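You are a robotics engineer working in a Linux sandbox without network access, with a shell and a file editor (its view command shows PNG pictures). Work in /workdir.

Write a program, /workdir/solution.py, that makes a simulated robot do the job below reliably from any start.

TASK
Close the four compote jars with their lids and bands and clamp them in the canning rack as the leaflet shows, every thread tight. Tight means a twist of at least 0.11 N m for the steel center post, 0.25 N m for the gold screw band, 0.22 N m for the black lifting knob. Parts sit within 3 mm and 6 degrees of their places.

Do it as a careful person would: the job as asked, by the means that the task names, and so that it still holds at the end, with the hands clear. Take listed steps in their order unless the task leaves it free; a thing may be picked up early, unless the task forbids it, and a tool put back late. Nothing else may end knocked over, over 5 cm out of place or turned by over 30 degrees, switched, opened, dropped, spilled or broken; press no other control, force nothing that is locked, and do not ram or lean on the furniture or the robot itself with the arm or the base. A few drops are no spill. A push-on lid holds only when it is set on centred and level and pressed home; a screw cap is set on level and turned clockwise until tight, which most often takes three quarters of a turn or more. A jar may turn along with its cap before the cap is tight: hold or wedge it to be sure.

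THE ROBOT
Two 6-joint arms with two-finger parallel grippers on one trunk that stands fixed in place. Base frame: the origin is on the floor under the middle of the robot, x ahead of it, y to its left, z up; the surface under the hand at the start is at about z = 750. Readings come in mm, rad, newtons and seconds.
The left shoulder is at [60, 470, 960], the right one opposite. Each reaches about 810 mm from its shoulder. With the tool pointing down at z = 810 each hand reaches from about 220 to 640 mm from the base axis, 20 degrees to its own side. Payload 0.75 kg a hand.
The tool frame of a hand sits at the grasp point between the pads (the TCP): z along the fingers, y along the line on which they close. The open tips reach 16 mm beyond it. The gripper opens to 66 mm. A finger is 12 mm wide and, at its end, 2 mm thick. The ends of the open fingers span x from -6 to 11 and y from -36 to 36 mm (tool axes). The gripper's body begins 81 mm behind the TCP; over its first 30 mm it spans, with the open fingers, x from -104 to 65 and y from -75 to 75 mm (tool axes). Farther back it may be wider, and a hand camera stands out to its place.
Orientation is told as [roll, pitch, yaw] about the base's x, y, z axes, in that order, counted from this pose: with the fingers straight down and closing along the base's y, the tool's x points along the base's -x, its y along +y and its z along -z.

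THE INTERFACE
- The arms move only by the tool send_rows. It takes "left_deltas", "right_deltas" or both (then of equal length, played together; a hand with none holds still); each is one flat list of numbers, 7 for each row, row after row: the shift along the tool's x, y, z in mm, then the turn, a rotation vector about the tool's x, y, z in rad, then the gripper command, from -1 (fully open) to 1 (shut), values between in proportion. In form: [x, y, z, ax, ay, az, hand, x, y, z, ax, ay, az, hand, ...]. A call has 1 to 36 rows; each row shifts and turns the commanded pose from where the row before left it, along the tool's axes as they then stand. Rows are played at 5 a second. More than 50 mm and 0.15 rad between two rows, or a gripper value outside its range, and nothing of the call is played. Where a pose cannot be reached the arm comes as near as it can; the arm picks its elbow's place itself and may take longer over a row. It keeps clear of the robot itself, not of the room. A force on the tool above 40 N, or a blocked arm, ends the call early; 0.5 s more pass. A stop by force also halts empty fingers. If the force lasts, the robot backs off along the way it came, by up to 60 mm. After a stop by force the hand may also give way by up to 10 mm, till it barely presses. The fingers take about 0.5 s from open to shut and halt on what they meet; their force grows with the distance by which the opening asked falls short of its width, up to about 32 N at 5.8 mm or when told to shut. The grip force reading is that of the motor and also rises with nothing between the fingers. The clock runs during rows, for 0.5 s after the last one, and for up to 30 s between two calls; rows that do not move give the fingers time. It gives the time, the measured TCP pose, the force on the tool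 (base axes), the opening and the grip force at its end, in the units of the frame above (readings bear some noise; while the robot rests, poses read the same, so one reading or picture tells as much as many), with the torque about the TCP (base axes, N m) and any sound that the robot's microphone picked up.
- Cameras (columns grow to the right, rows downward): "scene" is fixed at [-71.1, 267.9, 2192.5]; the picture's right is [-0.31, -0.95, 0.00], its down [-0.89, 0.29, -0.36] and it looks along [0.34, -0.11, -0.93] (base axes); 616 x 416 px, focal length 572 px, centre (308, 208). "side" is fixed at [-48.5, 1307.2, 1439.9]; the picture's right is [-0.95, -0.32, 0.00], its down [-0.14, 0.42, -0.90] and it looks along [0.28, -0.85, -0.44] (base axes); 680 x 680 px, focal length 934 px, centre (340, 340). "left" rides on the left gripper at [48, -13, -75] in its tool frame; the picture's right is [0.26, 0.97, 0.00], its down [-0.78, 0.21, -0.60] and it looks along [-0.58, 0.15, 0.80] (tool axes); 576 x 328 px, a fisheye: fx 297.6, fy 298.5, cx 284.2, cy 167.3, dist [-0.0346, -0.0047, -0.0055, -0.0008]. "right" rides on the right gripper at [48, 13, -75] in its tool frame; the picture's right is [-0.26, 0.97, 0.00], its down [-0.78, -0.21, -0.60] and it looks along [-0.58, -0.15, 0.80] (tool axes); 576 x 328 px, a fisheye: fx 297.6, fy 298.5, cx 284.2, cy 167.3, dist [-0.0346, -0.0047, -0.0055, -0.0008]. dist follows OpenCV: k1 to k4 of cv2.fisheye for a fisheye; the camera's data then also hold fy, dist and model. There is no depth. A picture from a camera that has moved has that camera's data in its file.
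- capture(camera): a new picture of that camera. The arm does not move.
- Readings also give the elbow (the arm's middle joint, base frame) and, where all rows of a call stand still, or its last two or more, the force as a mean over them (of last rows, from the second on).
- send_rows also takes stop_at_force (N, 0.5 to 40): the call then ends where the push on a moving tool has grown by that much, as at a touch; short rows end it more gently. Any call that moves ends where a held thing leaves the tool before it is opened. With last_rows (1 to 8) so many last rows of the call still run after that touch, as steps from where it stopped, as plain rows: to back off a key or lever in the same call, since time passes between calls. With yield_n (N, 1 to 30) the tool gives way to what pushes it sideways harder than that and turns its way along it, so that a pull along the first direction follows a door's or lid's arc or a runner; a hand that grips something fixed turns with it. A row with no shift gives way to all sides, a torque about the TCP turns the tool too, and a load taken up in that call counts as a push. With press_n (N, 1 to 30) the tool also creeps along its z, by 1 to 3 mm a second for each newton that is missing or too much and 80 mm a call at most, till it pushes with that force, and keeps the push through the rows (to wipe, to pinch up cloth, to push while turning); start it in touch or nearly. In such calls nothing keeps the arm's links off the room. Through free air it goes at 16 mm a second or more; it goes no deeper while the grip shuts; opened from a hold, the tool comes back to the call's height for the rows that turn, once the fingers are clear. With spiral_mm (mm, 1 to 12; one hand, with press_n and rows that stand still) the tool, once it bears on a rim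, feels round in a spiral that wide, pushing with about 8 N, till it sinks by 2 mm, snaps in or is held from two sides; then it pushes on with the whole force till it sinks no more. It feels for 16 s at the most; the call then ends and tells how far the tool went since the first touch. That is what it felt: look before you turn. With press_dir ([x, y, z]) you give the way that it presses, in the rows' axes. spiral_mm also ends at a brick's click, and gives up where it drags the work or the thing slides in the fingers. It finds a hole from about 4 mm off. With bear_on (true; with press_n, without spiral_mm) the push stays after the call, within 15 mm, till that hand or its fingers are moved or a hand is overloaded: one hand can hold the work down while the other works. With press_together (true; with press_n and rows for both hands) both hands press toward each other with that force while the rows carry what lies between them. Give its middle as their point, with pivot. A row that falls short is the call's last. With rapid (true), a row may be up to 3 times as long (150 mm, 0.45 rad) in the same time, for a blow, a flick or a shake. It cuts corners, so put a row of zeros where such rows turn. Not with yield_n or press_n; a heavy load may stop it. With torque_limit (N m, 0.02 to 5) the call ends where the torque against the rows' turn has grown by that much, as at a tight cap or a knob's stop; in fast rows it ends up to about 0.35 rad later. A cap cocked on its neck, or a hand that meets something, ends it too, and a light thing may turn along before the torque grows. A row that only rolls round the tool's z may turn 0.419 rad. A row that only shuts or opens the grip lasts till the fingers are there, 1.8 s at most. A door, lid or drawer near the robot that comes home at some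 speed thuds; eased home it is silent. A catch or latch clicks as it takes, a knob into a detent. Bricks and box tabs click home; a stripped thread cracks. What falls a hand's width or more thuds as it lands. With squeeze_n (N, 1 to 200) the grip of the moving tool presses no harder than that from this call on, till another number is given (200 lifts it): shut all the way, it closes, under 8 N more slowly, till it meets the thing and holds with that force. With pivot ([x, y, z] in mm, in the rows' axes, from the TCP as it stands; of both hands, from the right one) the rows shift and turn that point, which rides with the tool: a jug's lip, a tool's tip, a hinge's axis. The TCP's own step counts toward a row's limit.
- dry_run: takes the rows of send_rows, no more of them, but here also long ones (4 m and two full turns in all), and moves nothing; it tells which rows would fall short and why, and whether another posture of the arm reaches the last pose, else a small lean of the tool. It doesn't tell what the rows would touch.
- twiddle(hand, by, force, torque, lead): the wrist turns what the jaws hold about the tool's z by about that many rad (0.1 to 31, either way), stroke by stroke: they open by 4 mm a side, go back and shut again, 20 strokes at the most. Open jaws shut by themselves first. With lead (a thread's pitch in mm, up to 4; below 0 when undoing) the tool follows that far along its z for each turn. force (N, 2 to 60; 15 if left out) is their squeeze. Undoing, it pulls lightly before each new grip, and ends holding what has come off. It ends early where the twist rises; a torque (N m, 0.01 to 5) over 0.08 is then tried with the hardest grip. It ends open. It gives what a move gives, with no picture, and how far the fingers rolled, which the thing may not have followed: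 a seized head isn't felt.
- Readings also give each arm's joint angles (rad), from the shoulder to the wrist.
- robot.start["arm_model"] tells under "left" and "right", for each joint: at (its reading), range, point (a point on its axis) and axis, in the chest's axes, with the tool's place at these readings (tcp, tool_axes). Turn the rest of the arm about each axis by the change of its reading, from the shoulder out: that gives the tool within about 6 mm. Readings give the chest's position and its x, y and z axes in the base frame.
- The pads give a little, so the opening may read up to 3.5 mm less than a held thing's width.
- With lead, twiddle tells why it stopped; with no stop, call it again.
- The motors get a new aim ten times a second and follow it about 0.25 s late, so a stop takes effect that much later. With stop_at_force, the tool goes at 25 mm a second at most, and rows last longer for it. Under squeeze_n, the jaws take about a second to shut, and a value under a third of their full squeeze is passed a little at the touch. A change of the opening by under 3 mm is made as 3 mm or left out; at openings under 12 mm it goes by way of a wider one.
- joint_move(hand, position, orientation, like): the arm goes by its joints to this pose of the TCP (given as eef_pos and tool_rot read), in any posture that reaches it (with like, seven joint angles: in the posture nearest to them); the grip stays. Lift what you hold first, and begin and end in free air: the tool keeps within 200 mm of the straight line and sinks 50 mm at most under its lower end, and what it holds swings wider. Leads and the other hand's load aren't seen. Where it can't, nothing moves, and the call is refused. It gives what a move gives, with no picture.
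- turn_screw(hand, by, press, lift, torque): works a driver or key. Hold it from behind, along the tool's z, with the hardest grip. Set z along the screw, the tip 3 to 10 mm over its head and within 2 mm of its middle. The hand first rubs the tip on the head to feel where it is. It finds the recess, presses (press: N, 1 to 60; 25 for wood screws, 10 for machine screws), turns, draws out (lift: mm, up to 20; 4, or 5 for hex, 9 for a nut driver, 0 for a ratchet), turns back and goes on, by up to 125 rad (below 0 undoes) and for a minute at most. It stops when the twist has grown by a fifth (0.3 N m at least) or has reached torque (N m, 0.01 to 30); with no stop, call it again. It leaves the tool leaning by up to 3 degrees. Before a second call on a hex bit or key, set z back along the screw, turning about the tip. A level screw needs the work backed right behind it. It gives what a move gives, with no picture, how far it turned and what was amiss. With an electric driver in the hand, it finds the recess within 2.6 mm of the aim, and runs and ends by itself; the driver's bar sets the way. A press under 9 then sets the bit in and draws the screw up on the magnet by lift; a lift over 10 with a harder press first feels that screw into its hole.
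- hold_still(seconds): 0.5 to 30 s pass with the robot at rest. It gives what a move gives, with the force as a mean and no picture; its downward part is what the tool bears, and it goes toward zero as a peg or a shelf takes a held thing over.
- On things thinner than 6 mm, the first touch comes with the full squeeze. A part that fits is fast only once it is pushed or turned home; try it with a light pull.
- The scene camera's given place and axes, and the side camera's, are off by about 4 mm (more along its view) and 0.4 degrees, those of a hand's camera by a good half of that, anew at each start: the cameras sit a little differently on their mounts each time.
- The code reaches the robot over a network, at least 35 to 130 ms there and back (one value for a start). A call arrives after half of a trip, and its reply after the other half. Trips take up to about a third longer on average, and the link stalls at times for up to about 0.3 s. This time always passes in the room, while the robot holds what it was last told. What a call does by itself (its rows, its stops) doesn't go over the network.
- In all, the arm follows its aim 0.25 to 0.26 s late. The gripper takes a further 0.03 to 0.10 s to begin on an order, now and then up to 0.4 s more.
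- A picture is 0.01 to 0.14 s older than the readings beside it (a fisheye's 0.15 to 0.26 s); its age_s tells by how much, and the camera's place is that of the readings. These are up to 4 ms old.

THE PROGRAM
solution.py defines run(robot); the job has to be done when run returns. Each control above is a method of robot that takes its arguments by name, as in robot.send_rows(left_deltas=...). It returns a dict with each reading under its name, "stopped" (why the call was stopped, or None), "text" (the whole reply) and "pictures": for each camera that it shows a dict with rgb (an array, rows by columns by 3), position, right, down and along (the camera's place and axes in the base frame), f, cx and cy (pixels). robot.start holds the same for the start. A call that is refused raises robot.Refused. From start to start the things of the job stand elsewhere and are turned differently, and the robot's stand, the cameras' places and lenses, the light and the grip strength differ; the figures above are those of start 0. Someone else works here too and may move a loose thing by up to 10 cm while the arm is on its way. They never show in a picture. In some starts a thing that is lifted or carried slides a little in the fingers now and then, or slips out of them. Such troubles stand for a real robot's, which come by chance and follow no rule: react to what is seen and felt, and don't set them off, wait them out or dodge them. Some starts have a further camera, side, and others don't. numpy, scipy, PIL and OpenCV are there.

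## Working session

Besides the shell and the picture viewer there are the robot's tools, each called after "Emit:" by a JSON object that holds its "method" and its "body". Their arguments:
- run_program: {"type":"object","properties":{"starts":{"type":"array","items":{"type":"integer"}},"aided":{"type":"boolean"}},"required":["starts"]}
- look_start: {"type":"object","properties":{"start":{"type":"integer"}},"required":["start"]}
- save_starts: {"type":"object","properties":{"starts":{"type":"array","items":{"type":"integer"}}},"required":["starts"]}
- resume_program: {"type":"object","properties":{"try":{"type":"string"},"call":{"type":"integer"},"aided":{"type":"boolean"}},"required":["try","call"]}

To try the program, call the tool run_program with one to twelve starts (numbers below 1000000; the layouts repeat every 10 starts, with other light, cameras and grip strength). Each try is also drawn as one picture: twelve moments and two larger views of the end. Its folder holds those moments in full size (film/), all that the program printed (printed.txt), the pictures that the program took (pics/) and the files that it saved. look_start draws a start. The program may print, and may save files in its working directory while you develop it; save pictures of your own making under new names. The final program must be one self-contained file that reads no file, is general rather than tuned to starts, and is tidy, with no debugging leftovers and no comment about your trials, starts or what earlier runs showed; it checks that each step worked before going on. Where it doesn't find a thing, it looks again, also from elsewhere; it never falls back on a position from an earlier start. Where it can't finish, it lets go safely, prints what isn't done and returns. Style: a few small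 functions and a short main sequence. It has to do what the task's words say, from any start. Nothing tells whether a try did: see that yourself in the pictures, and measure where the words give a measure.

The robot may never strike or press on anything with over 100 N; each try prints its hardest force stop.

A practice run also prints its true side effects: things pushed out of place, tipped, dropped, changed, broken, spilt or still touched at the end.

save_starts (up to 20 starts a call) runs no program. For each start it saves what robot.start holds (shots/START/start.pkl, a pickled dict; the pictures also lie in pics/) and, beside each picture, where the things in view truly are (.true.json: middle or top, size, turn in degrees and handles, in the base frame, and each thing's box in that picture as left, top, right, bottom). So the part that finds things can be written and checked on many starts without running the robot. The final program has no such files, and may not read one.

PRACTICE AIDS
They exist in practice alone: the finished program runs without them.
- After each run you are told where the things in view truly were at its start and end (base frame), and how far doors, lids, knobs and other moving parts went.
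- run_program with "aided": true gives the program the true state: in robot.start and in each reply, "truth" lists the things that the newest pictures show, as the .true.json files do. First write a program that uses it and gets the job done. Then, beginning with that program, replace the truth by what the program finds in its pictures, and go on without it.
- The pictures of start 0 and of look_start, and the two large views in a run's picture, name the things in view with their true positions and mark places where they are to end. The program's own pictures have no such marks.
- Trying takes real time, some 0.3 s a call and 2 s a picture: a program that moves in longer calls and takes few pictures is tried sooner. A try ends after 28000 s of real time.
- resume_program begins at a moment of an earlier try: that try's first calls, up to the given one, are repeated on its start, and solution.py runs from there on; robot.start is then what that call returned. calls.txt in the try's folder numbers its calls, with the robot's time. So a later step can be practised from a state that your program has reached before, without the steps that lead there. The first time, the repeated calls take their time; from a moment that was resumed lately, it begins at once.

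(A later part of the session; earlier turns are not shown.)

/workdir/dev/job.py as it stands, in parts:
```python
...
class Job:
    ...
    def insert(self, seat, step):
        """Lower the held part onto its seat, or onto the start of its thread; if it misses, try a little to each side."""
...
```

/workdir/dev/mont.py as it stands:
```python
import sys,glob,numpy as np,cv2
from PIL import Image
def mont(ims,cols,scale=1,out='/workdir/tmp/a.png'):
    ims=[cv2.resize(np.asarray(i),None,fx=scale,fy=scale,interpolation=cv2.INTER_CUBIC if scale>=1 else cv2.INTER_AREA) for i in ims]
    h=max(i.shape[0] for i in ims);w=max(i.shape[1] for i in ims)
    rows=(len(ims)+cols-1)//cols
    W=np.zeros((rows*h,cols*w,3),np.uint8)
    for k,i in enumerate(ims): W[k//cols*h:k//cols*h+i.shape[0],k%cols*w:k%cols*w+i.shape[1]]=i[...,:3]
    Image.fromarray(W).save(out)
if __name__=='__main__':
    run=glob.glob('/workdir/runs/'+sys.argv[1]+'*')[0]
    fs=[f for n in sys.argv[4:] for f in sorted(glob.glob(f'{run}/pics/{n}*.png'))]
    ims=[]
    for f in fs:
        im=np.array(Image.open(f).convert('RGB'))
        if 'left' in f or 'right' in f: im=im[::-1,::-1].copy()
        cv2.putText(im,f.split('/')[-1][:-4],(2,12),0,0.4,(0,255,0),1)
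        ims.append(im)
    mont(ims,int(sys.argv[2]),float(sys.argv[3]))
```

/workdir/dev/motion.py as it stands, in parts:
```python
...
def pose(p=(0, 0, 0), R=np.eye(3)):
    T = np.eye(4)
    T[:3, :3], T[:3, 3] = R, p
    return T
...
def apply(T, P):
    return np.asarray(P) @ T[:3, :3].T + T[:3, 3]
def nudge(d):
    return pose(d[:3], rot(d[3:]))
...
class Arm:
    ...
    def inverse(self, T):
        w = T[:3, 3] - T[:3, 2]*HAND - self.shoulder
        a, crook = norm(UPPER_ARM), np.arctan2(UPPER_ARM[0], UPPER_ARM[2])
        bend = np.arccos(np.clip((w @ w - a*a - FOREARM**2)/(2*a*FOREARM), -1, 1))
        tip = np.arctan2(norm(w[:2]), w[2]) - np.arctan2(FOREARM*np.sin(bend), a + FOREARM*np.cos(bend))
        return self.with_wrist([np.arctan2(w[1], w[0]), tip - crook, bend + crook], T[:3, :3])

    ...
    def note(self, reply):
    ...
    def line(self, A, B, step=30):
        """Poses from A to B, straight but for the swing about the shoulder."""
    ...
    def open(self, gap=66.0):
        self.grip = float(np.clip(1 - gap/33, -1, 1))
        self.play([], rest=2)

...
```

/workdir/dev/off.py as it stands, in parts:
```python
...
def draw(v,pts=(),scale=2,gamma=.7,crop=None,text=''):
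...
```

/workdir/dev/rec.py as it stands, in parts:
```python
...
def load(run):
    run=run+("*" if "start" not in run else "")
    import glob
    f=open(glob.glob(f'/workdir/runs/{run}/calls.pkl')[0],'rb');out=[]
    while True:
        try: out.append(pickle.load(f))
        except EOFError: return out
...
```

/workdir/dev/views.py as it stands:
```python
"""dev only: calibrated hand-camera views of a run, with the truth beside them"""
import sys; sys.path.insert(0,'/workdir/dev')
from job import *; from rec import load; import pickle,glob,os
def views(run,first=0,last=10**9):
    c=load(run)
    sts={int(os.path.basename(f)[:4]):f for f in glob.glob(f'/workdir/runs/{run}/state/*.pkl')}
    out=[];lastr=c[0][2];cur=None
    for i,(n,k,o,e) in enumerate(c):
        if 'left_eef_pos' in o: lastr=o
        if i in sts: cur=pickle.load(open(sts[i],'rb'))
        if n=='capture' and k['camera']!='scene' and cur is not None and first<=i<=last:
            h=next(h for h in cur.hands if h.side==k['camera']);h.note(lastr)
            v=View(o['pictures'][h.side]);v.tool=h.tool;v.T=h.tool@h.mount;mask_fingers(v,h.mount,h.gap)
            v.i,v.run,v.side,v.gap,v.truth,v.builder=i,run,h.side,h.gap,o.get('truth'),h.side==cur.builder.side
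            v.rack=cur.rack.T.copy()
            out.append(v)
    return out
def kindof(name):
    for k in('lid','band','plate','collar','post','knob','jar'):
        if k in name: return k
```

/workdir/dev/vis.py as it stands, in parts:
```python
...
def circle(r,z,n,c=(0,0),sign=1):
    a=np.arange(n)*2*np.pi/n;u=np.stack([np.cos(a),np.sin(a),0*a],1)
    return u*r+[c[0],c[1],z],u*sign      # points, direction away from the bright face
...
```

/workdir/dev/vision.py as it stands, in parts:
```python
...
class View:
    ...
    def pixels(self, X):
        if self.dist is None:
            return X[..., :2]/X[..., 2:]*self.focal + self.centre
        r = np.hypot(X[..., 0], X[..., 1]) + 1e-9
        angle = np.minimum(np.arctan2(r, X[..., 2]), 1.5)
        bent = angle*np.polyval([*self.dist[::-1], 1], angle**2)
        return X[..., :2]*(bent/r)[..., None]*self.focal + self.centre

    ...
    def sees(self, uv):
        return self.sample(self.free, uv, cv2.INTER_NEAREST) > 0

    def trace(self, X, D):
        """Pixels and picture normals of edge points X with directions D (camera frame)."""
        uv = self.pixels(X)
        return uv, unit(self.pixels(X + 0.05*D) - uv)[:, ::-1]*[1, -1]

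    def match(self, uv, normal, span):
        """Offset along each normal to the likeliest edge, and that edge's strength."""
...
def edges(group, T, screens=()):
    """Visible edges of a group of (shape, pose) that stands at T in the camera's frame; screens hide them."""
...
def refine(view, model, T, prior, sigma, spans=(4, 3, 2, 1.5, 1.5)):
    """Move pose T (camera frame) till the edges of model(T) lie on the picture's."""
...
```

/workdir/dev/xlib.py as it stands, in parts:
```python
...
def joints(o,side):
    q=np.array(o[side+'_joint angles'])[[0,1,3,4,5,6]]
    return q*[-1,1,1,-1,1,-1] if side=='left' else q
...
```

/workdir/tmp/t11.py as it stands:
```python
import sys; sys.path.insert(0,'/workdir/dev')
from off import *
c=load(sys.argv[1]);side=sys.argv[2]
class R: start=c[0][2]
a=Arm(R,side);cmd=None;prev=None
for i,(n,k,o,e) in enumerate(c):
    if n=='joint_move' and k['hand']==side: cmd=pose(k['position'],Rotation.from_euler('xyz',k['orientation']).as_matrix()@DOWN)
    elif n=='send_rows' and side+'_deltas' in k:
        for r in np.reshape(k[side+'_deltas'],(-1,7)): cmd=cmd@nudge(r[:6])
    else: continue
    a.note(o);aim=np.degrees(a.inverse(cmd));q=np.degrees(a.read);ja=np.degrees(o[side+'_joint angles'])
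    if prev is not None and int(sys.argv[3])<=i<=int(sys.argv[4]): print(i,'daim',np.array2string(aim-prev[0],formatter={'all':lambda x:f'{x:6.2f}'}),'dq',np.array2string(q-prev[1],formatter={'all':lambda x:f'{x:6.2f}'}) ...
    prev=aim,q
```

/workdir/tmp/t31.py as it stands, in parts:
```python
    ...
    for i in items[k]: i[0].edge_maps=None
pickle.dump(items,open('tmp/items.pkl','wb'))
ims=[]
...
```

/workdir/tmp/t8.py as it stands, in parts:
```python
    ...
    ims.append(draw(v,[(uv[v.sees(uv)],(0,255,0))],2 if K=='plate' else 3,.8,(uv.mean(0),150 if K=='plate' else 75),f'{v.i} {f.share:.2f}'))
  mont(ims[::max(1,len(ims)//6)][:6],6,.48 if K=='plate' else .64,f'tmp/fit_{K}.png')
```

View /workdir/tmp/a.png

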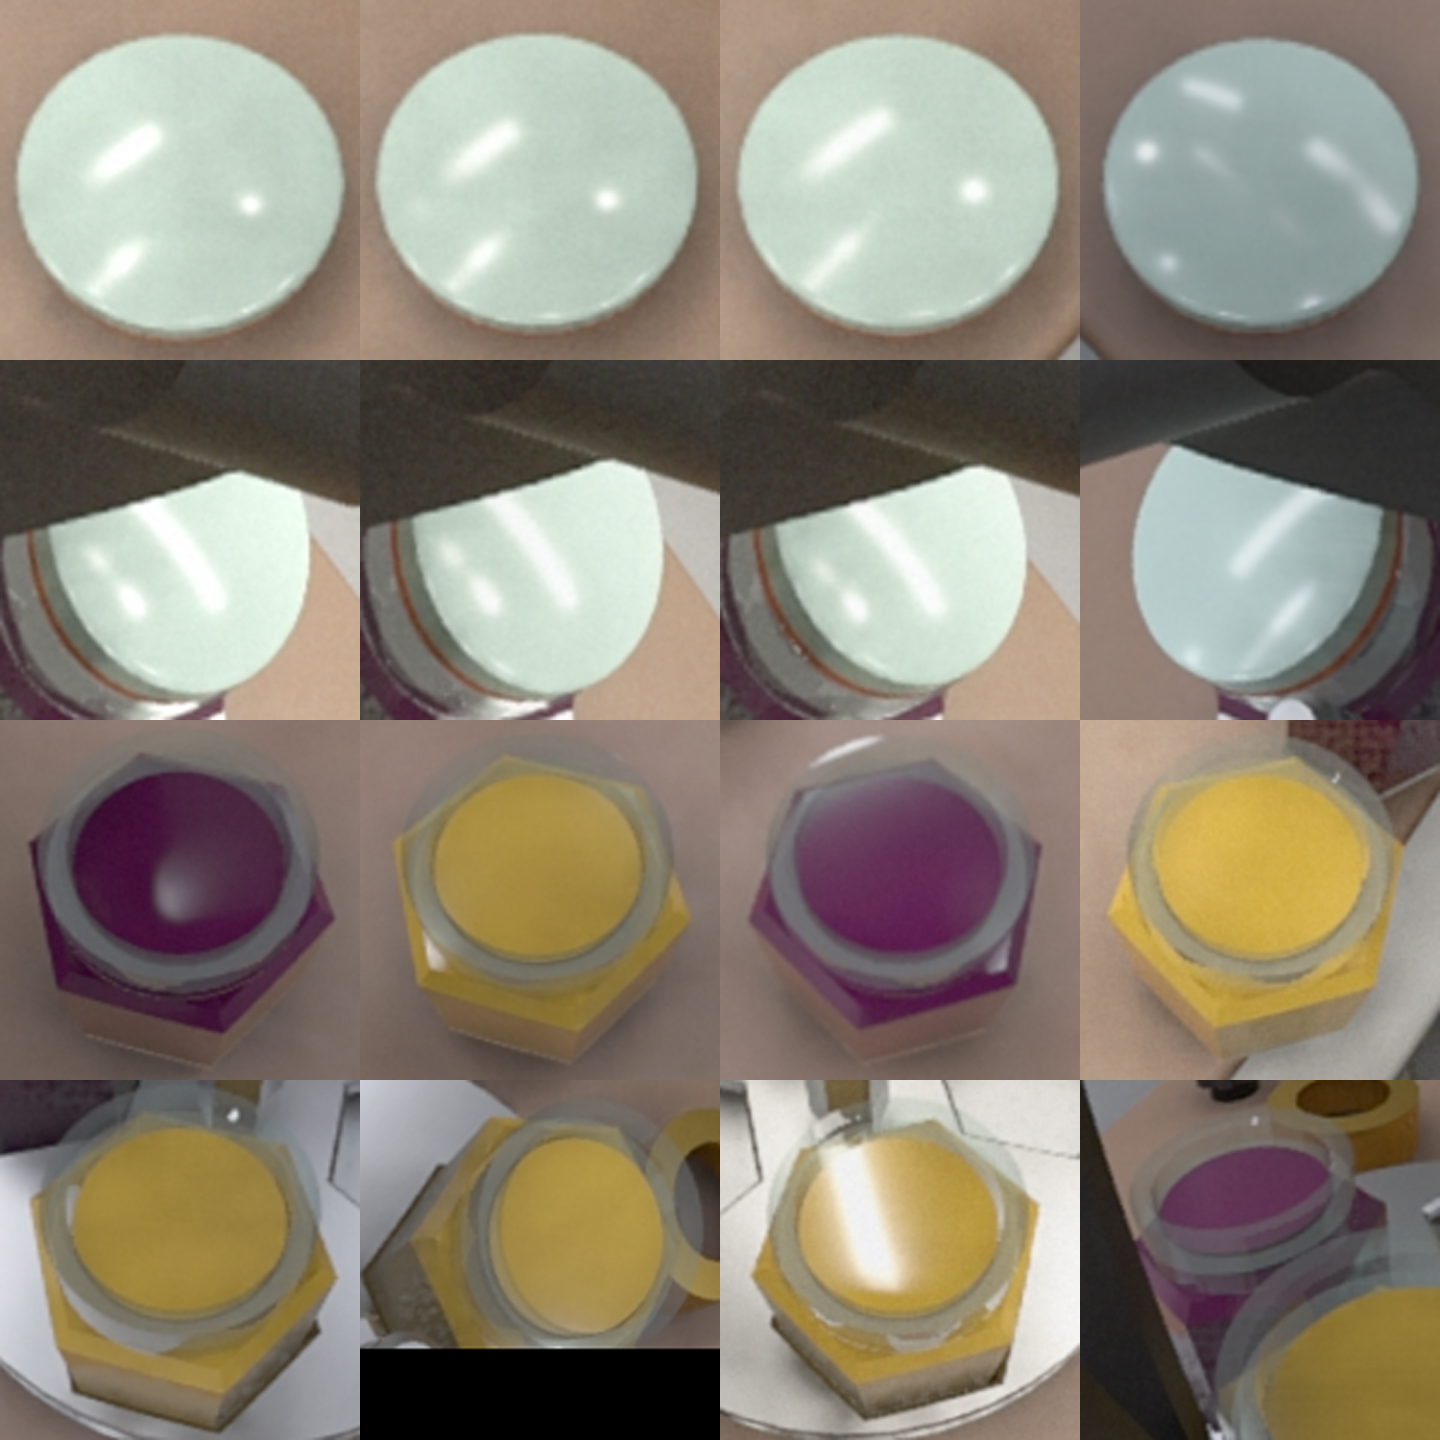

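```bash
cd /workdir; cat > tmp/t32.py <<'EOF'
import sys; sys.path.insert(0,'/workdir/dev')
from views import *
from mont import mont
from off import draw
SH={
'jar':(lambda g:[Solid([(0,g[0]),(g[6],g[0]),(g[6],g[1]),(0,g[1]+6)],6),Solid([(g[2],g[1]),(g[2],g[3]),(0,g[3])]),Solid([(g[4],g[5]-5),(g[4],g[5]),(0,g[5])]),],[4.5,45.5,22,51,17.7,55,25]),
'lid':(lambda g:[Solid([(0,g[0]),(g[2],g[0]),(g[2],g[1]),(0,g[1]+1)])],[7,12,22]),
'band':(lambda g:[Solid([(0,g[3]),(g[2],g[3]),(g[2],g[0]),(g[1],g[0]),(g[1],g[0]-2)])],[20.3,16.7,27,0]),
'collar':(lambda g:[Solid([(0,0),(g[2],0),(g[2],g[0]),(g[1],g[0]),(g[1],5)])],[13,3.6,10.8]),
'post':(lambda g:[Solid([(0,g[4]),(g[3],g[4]),(g[3],g[0]),(0,g[0])],6),Solid([(g[1],g[0]),(g[1],g[2]),(0,g[2])])],[60,3,96,9,.6]),
}
K=sys.argv[1];make,g=SH[K];g=np.array(g,float)
items=[list(m) for m in pickle.load(open('tmp/items.pkl','rb'))[K]]
items=items[::max(1,len(items)//32)]
sg=[6,6,.3,.002,.002,.1]
for m in items: m[1]=inv(m[0].T)@m[1];m.append(m[1])
def score(gg,keep=False):
    tot=0
    for m in items:
        v=m[0];model=lambda T:edges([(make(gg),np.eye(4))],T)
        f=refine(v,model,m[1],m[4],sg,(2.5,1.5))
        if keep: m[1]=f.T;m[3]=f.share
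        P,D=model(f.T);uv,n=v.trace(apply(f.T,P),D@f.T[:3,:3].T);k=v.sees(uv)
        if k.sum()>8: miss,w=v.match(uv[k],n[k],3);tot+=np.mean(w/(1+(miss/.6)**2))
    return tot/len(items)
for it in range(4):
    for j in range(len(g)):
        ds=np.array([-1,-.5,0,.5,1])*(1.5 if it<2 else .6)
        c=np.array([score(g+d*np.eye(len(g))[j]) for d in ds]);w=np.exp((c-c.max())/(.005*c.max()));g[j]+=(w*ds).sum()/w.sum()
    print(K,g,score(g,True),np.mean([m[3] for m in items]))
dz=[(m[0].T@refine(m[0],lambda T:edges([(make(g),np.eye(4))],T),m[1],m[1],[3,3,3,.01,.01,.1],(2.5,1.5)).T)[2,3]-m[2][2,3] for m in items]
print('free z',np.array(dz))
ims=[]
for v,T,W,s,_ in items[::max(1,len(items)//8)][:8]:
    P,D=edges([(make(g),np.eye(4))],T);uv=v.pixels(apply(T,P))
    ims.append(draw(v,[(uv[v.sees(uv)],(0,255,0))],3,.8,(uv.mean(0),70),f'{v.i} {s:.2f}'))
mont(ims,4,.85,f'tmp/fit_{K}.png')
EOF
(python3 tmp/t32.py lid; python3 tmp/t32.py band;python3 tmp/t32.py post) > tmp/o1 2>&1 & python3 tmp/t32.py jar; wait; cat tmp/o1
```

```text
jar [ 4.88 45.5  21.76 52.03 17.7  55.   25.  ] 0.3236100880514248 0.5190088020077395
jar [ 5.06 45.51 21.76 52.11 17.7  55.   25.  ] 0.32355062143539803 0.5177529028275816
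jar [ 5.12 45.71 21.61 52.09 17.7  54.95 25.  ] 0.3265014906300174 0.5218303533054086
jar [ 5.14 45.67 21.63 52.05 17.7  54.92 25.  ] 0.32651670744959244 0.5213089173342491
free z [ 0.15 -0.85 -0.59  0.57 -0.25  0.02 -0.93  0.3  -0.7  -0.53 -0.5  -1.5   0.3   0.19 -0.07 -0.43  0.11  0.44 -0.52 -1.27  0.89 -0.56 -0.72 -0.65  0.34  0.72  0.65  0.68  0.24 -0.5   0.02 -0.06 -0.25
  1.   -0.01 -0.08 -0.2  -0.03  0.73]
lid [ 7.   12.32 22.  ] 0.5126028208306432 0.7238681689432493
lid [ 7.57 13.06 22.  ] 0.5382681312808978 0.7331468281749248
lid [ 8.16 13.19 22.15] 0.6219739236122971 0.849810018927814
lid [ 8.44 13.2  22.15] 0.629687877091038 0.8476172406092192
free z [-0.37  0.09  0.07 -0.5  -0.63 -0.16 -0.12 -0.03  0.18 -0.   -0.17  0.2  -0.36 -0.3   0.02 -0.13  0.06  0.15 -0.95 -0.28 -0.22 -0.13  0.31 -0.15  0.09  0.35 -0.01 -0.11  1.09  0.11  0.58  0.08  0.46]
band [20.3 16.7 27.  -0. ] 0.6632422029017263 0.9247329967723741
band [20.3 16.7 27.  -0. ] 0.6631326782417749 0.9247329967723741
band [20.34 16.7  27.   -0.05] 0.6642290924262638 0.924902602428895
band [20.34 16.7  27.   -0.05] 0.6641124931920319 0.924902602428895
free z [-0.19 -0.21 -0.68  0.26 -0.04  0.04 -0.02  0.32 -0.58 -0.39 -0.3   0.9   0.29 -0.47  0.8   0.3   0.23  0.17 -0.33  0.22  0.26  0.14 -0.83]
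post [59.34  3.   95.31  9.    0.98] 0.4257293833276076 0.6058643858060349
post [59.33  3.   95.29  9.    0.96] 0.428000281874998 0.6113527059479
post [59.36  3.   95.32  9.    1.02] 0.42908587299850487 0.6117660305644634
post [59.41  3.   95.42  9.    1.07] 0.4283106942620921 0.609742378039285
free z [-0.57 -0.53  1.06  0.08  0.38  0.55  0.92  0.08  0.11  0.6   1.76 -1.7   0.69 -0.41 -0.06  0.09 -0.22  0.15 -0.4   1.24  0.69  0.92  0.95  0.4   0.86 -0.25 -0.06 -0.89 -0.83 -0.5   0.33  1.16  0.53
  0.2 ]
```

```bash
cd /workdir; python3 -c "
import cv2,numpy as np
a=[cv2.imread(f'tmp/fit_{k}.png') for k in('jar','post')]
cv2.imwrite('tmp/a.png',np.vstack(a))"
```

```text
(no output)
```

View /workdir/tmp/a.png

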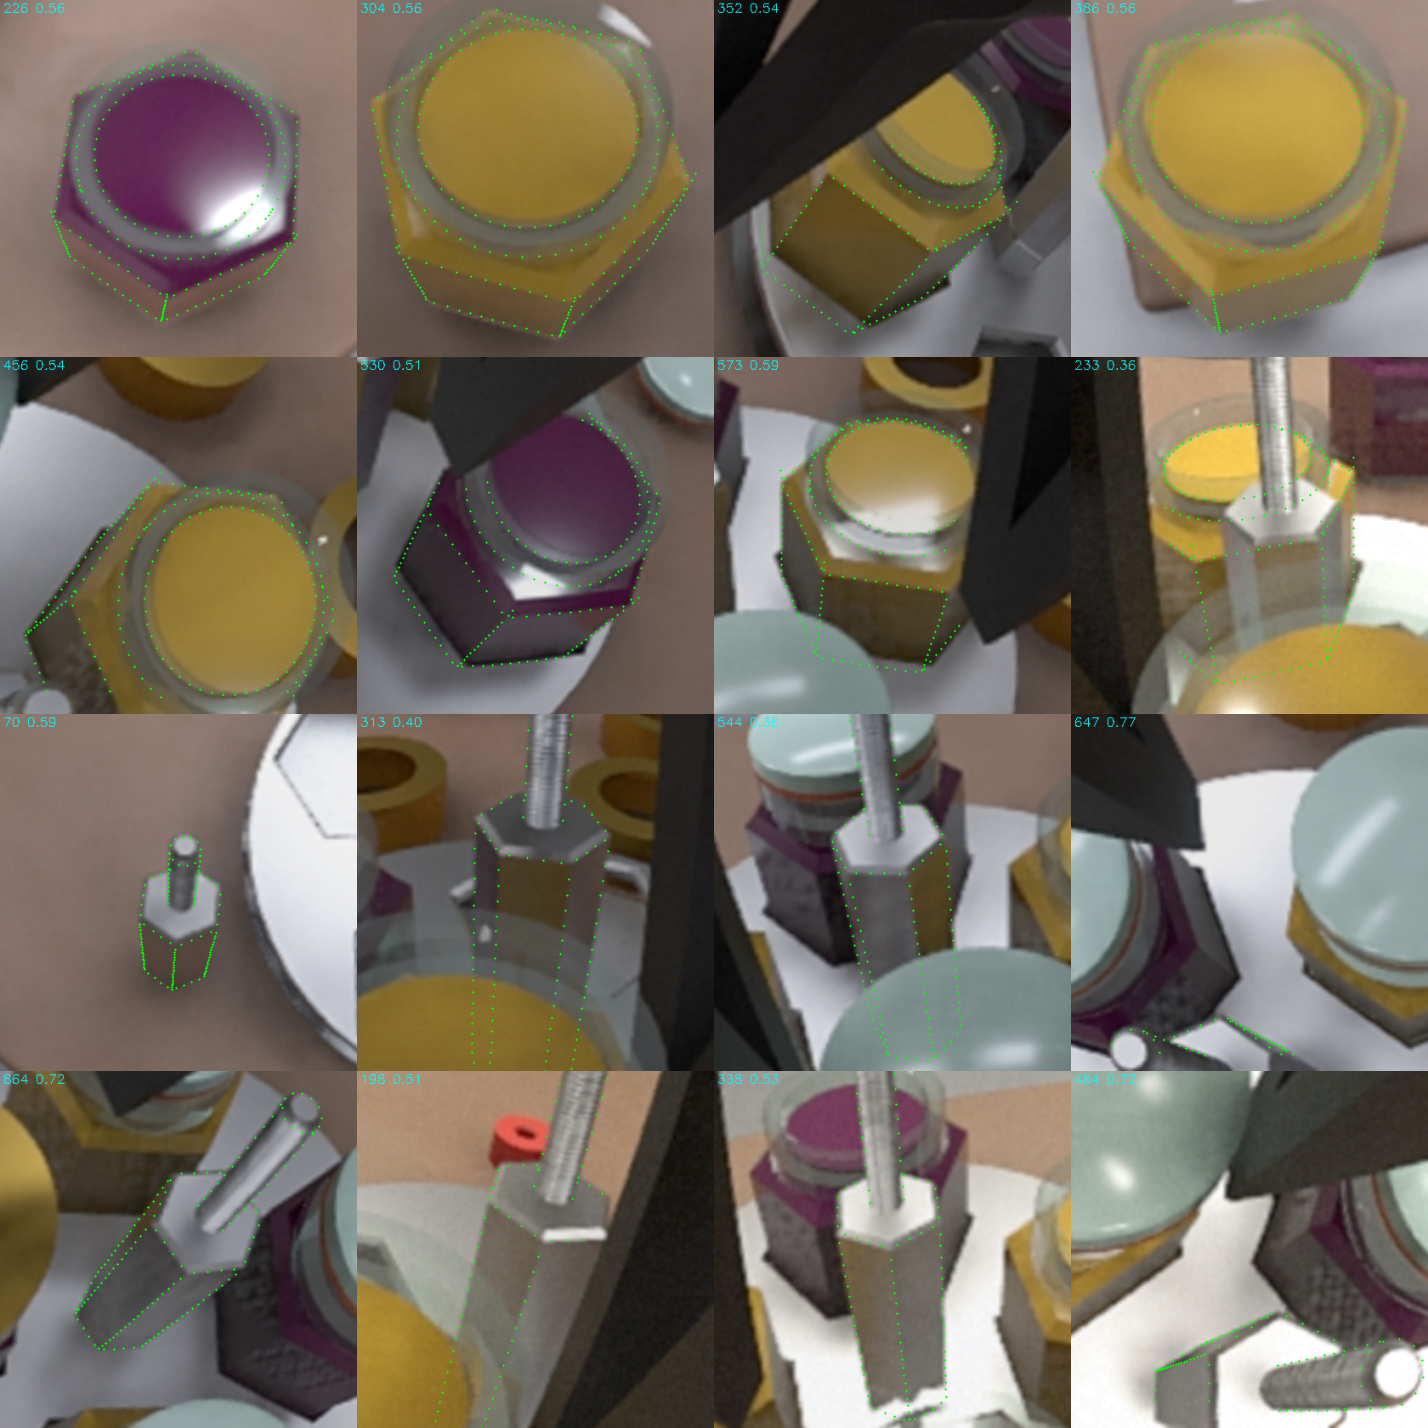

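```bash
cd /workdir; cat > tmp/t33.py <<'EOF'
import sys; sys.path.insert(0,'/workdir/dev')
from off import *
import pickle
rows=[]
for run,side in (('010_start14','right'),('010_start1','left')):
    c=load(run)
    class R: start=c[0][2]
    a=Arm(R,side);cmd=None;prev=None
    for i,(n,k,o,e) in enumerate(c):
        if n=='joint_move' and k['hand']==side: cmd=pose(k['position'],Rotation.from_euler('xyz',k['orientation']).as_matrix()@DOWN)
        elif n=='send_rows' and side+'_deltas' in k:
            for r in np.reshape(k[side+'_deltas'],(-1,7)): cmd=cmd@nudge(r[:6])
        else: continue
        a.note(o);aim=np.degrees(a.inverse(cmd));q=np.degrees(a.read)
        if prev is not None and n=='send_rows': rows.append((run,i,aim-prev[0],q-prev[1],prev[0]-prev[1],aim-q,len(k[side+'_deltas'])//7,a.force,q))
        prev=aim,q
pickle.dump(rows,open('tmp/joints.pkl','wb'))
im=np.full((2*420,6*280,3),255,np.uint8)
for r,run in enumerate(('010_start14','010_start1')):
  for j in range(6):
    S=[50,50,70,120,120,120][j]*1.
    ox,oy=j*280+140,r*420+210
    for t in np.arange(-3,3.1,.5):
        cv2.line(im,(ox-135,int(oy-t*S)),(ox+135,int(oy-t*S)),(215,215,215) if t else (0,0,0),1) if abs(t*S)<205 else 0
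    for t in (-1,-.5,0,.5,1): cv2.line(im,(int(ox+t*90),oy-200),(int(ox+t*90),oy+200),(215,215,215) if t else (0,0,0),1)
    for m in rows:
        if m[0]==run and np.abs(m[3]).max()<2.5 and np.abs(m[7]).max()<7:
            x,y=m[3][j],m[5][j]
            if abs(x)<1.5 and abs(y*S)<205: cv2.circle(im,(int(ox+x*90),int(oy-y*S)),2,(200,0,0) if m[2][j]>.01 else (0,0,220) if m[2][j]<-.01 else (0,170,0),-1)
cv2.imwrite('tmp/a.png',im)
EOF
python3 tmp/t33.py; python3 tmp/t11.py 010_start14 right 417 436 | cut -c1-200
```

```text
418 daim [  0.00   0.27  -0.00   0.17  -0.18  -0.19] dq [  0.02   0.32   0.00   0.40   0.01  -0.57] lag [-0.07 -0.39 -0.54  0.46 -0.01 -0.10] q2 84.2
419 daim [  0.00   0.00   0.00  -0.58  -0.23   0.50] dq [ -0.04   0.21  -0.02  -0.01  -0.06  -0.01] lag [-0.03 -0.60 -0.52 -0.12 -0.19  0.41] q2 84.2
420 daim [ -0.00  -0.50  -0.00  -0.19  -0.11   0.36] dq [  0.02  -0.00   0.12  -0.57  -0.72   0.61] lag [-0.06 -1.10 -0.64  0.26  0.42  0.16] q2 84.3
421 daim [  0.00  -0.31  -0.00   0.52   0.48  -0.46] dq [ -0.01   0.00   0.01   0.39   0.81  -0.07] lag [-0.04 -1.41 -0.65  0.39  0.08 -0.23] q2 84.3
422 daim [ -0.00  -0.32   0.00  -0.00  -0.04  -0.16] dq [ -0.00   0.00  -0.03   0.37  -0.30  -0.65] lag [-0.04 -1.73 -0.62  0.02  0.35  0.25] q2 84.3
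423 daim [  0.00  -0.31   0.00  -0.15   0.00   0.38] dq [ -0.00  -0.01   0.01  -0.00   0.01   0.40] lag [-0.04 -2.02 -0.64 -0.13  0.34  0.24] q2 84.3
424 daim [  0.00  -0.30   0.00  -0.39  -0.05   0.07] dq [  0.02  -0.06   0.03  -0.55   0.27   0.13] lag [-0.05 -2.26 -0.66  0.03  0.02  0.18] q2 84.3
425 daim [ -0.00  -0.25   0.00   0.48  -0.37  -0.00] dq [ -0.02  -0.19  -0.04   0.30  -0.39   0.02] lag [-0.03 -2.32 -0.63  0.22  0.04  0.16] q2 84.3
426 daim [  0.00   0.00   0.00  -0.31   0.08   0.01] dq [ -0.02  -0.13   0.03  -0.01  -0.27  -0.00] lag [-0.02 -2.20 -0.65 -0.08  0.40  0.17] q2 84.3
427 daim [  0.00   0.00  -0.00  -0.08   0.36  -0.12] dq [  0.01  -0.02  -0.03  -0.00   0.61   0.00] lag [-0.02 -2.18 -0.63 -0.16  0.15  0.06] q2 84.3
428 daim [ -0.00   1.89  -0.00  -0.09  -0.37  -0.10] dq [  0.01   0.18   0.01  -0.30  -0.33   0.10] lag [-0.04 -0.46 -0.64  0.04  0.11 -0.14] q2 84.3
429 daim [  0.00   0.00   0.00   0.35  -0.00  -0.17] dq [ -0.01   0.01   0.01  -0.00  -0.00  -0.00] lag [-0.03 -0.47 -0.64  0.40  0.11 -0.31] q2 84.3
430 daim [ -0.00  -0.00   0.00   0.20   0.00  -0.19] dq [  0.03   0.02   0.02   0.40   0.00  -0.13] lag [-0.06 -0.49 -0.66  0.20  0.11 -0.37] q2 84.3
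431 daim [  0.00  -1.95   0.00  -0.42  -0.00   0.00] dq [ -0.11  -0.21   0.05   0.02  -0.21  -0.60] lag [ 0.06 -2.23 -0.71 -0.24  0.31  0.23] q2 84.4
432 daim [  0.00   2.31  -0.00   0.00  -0.38   0.31] dq [  0.06   0.49  -0.01  -0.53  -0.28   0.62] lag [-0.00 -0.41 -0.70  0.29  0.21 -0.08] q2 84.4
433 daim [  0.00   0.30  -0.00   0.28  -0.21  -0.43] dq [ -0.03   0.08  -0.02   0.39  -0.12  -0.32] lag [ 0.03 -0.20 -0.68  0.18  0.13 -0.19] q2 84.4
434 daim [ -0.00   0.55  -0.00   0.08  -0.39   0.47] dq [ -0.00   0.92  -0.00   0.00  -0.22   0.42] lag [ 0.03 -0.56 -0.68  0.26 -0.04 -0.14] q2 84.4
435 daim [ -0.00   0.81  -0.00   0.01  -0.63  -0.56] dq [  0.02   0.49   0.00  -0.00  -0.45  -0.24] lag [ 0.01 -0.24 -0.68  0.27 -0.22 -0.46] q2 84.4
436 daim [  0.00   0.24   0.40   0.00  -0.00  -0.00] dq [  0.02   0.00   0.01  -0.07  -0.13   0.13] lag [-0.01 -0.00 -0.29  0.35 -0.09 -0.59] q2 84.4
```

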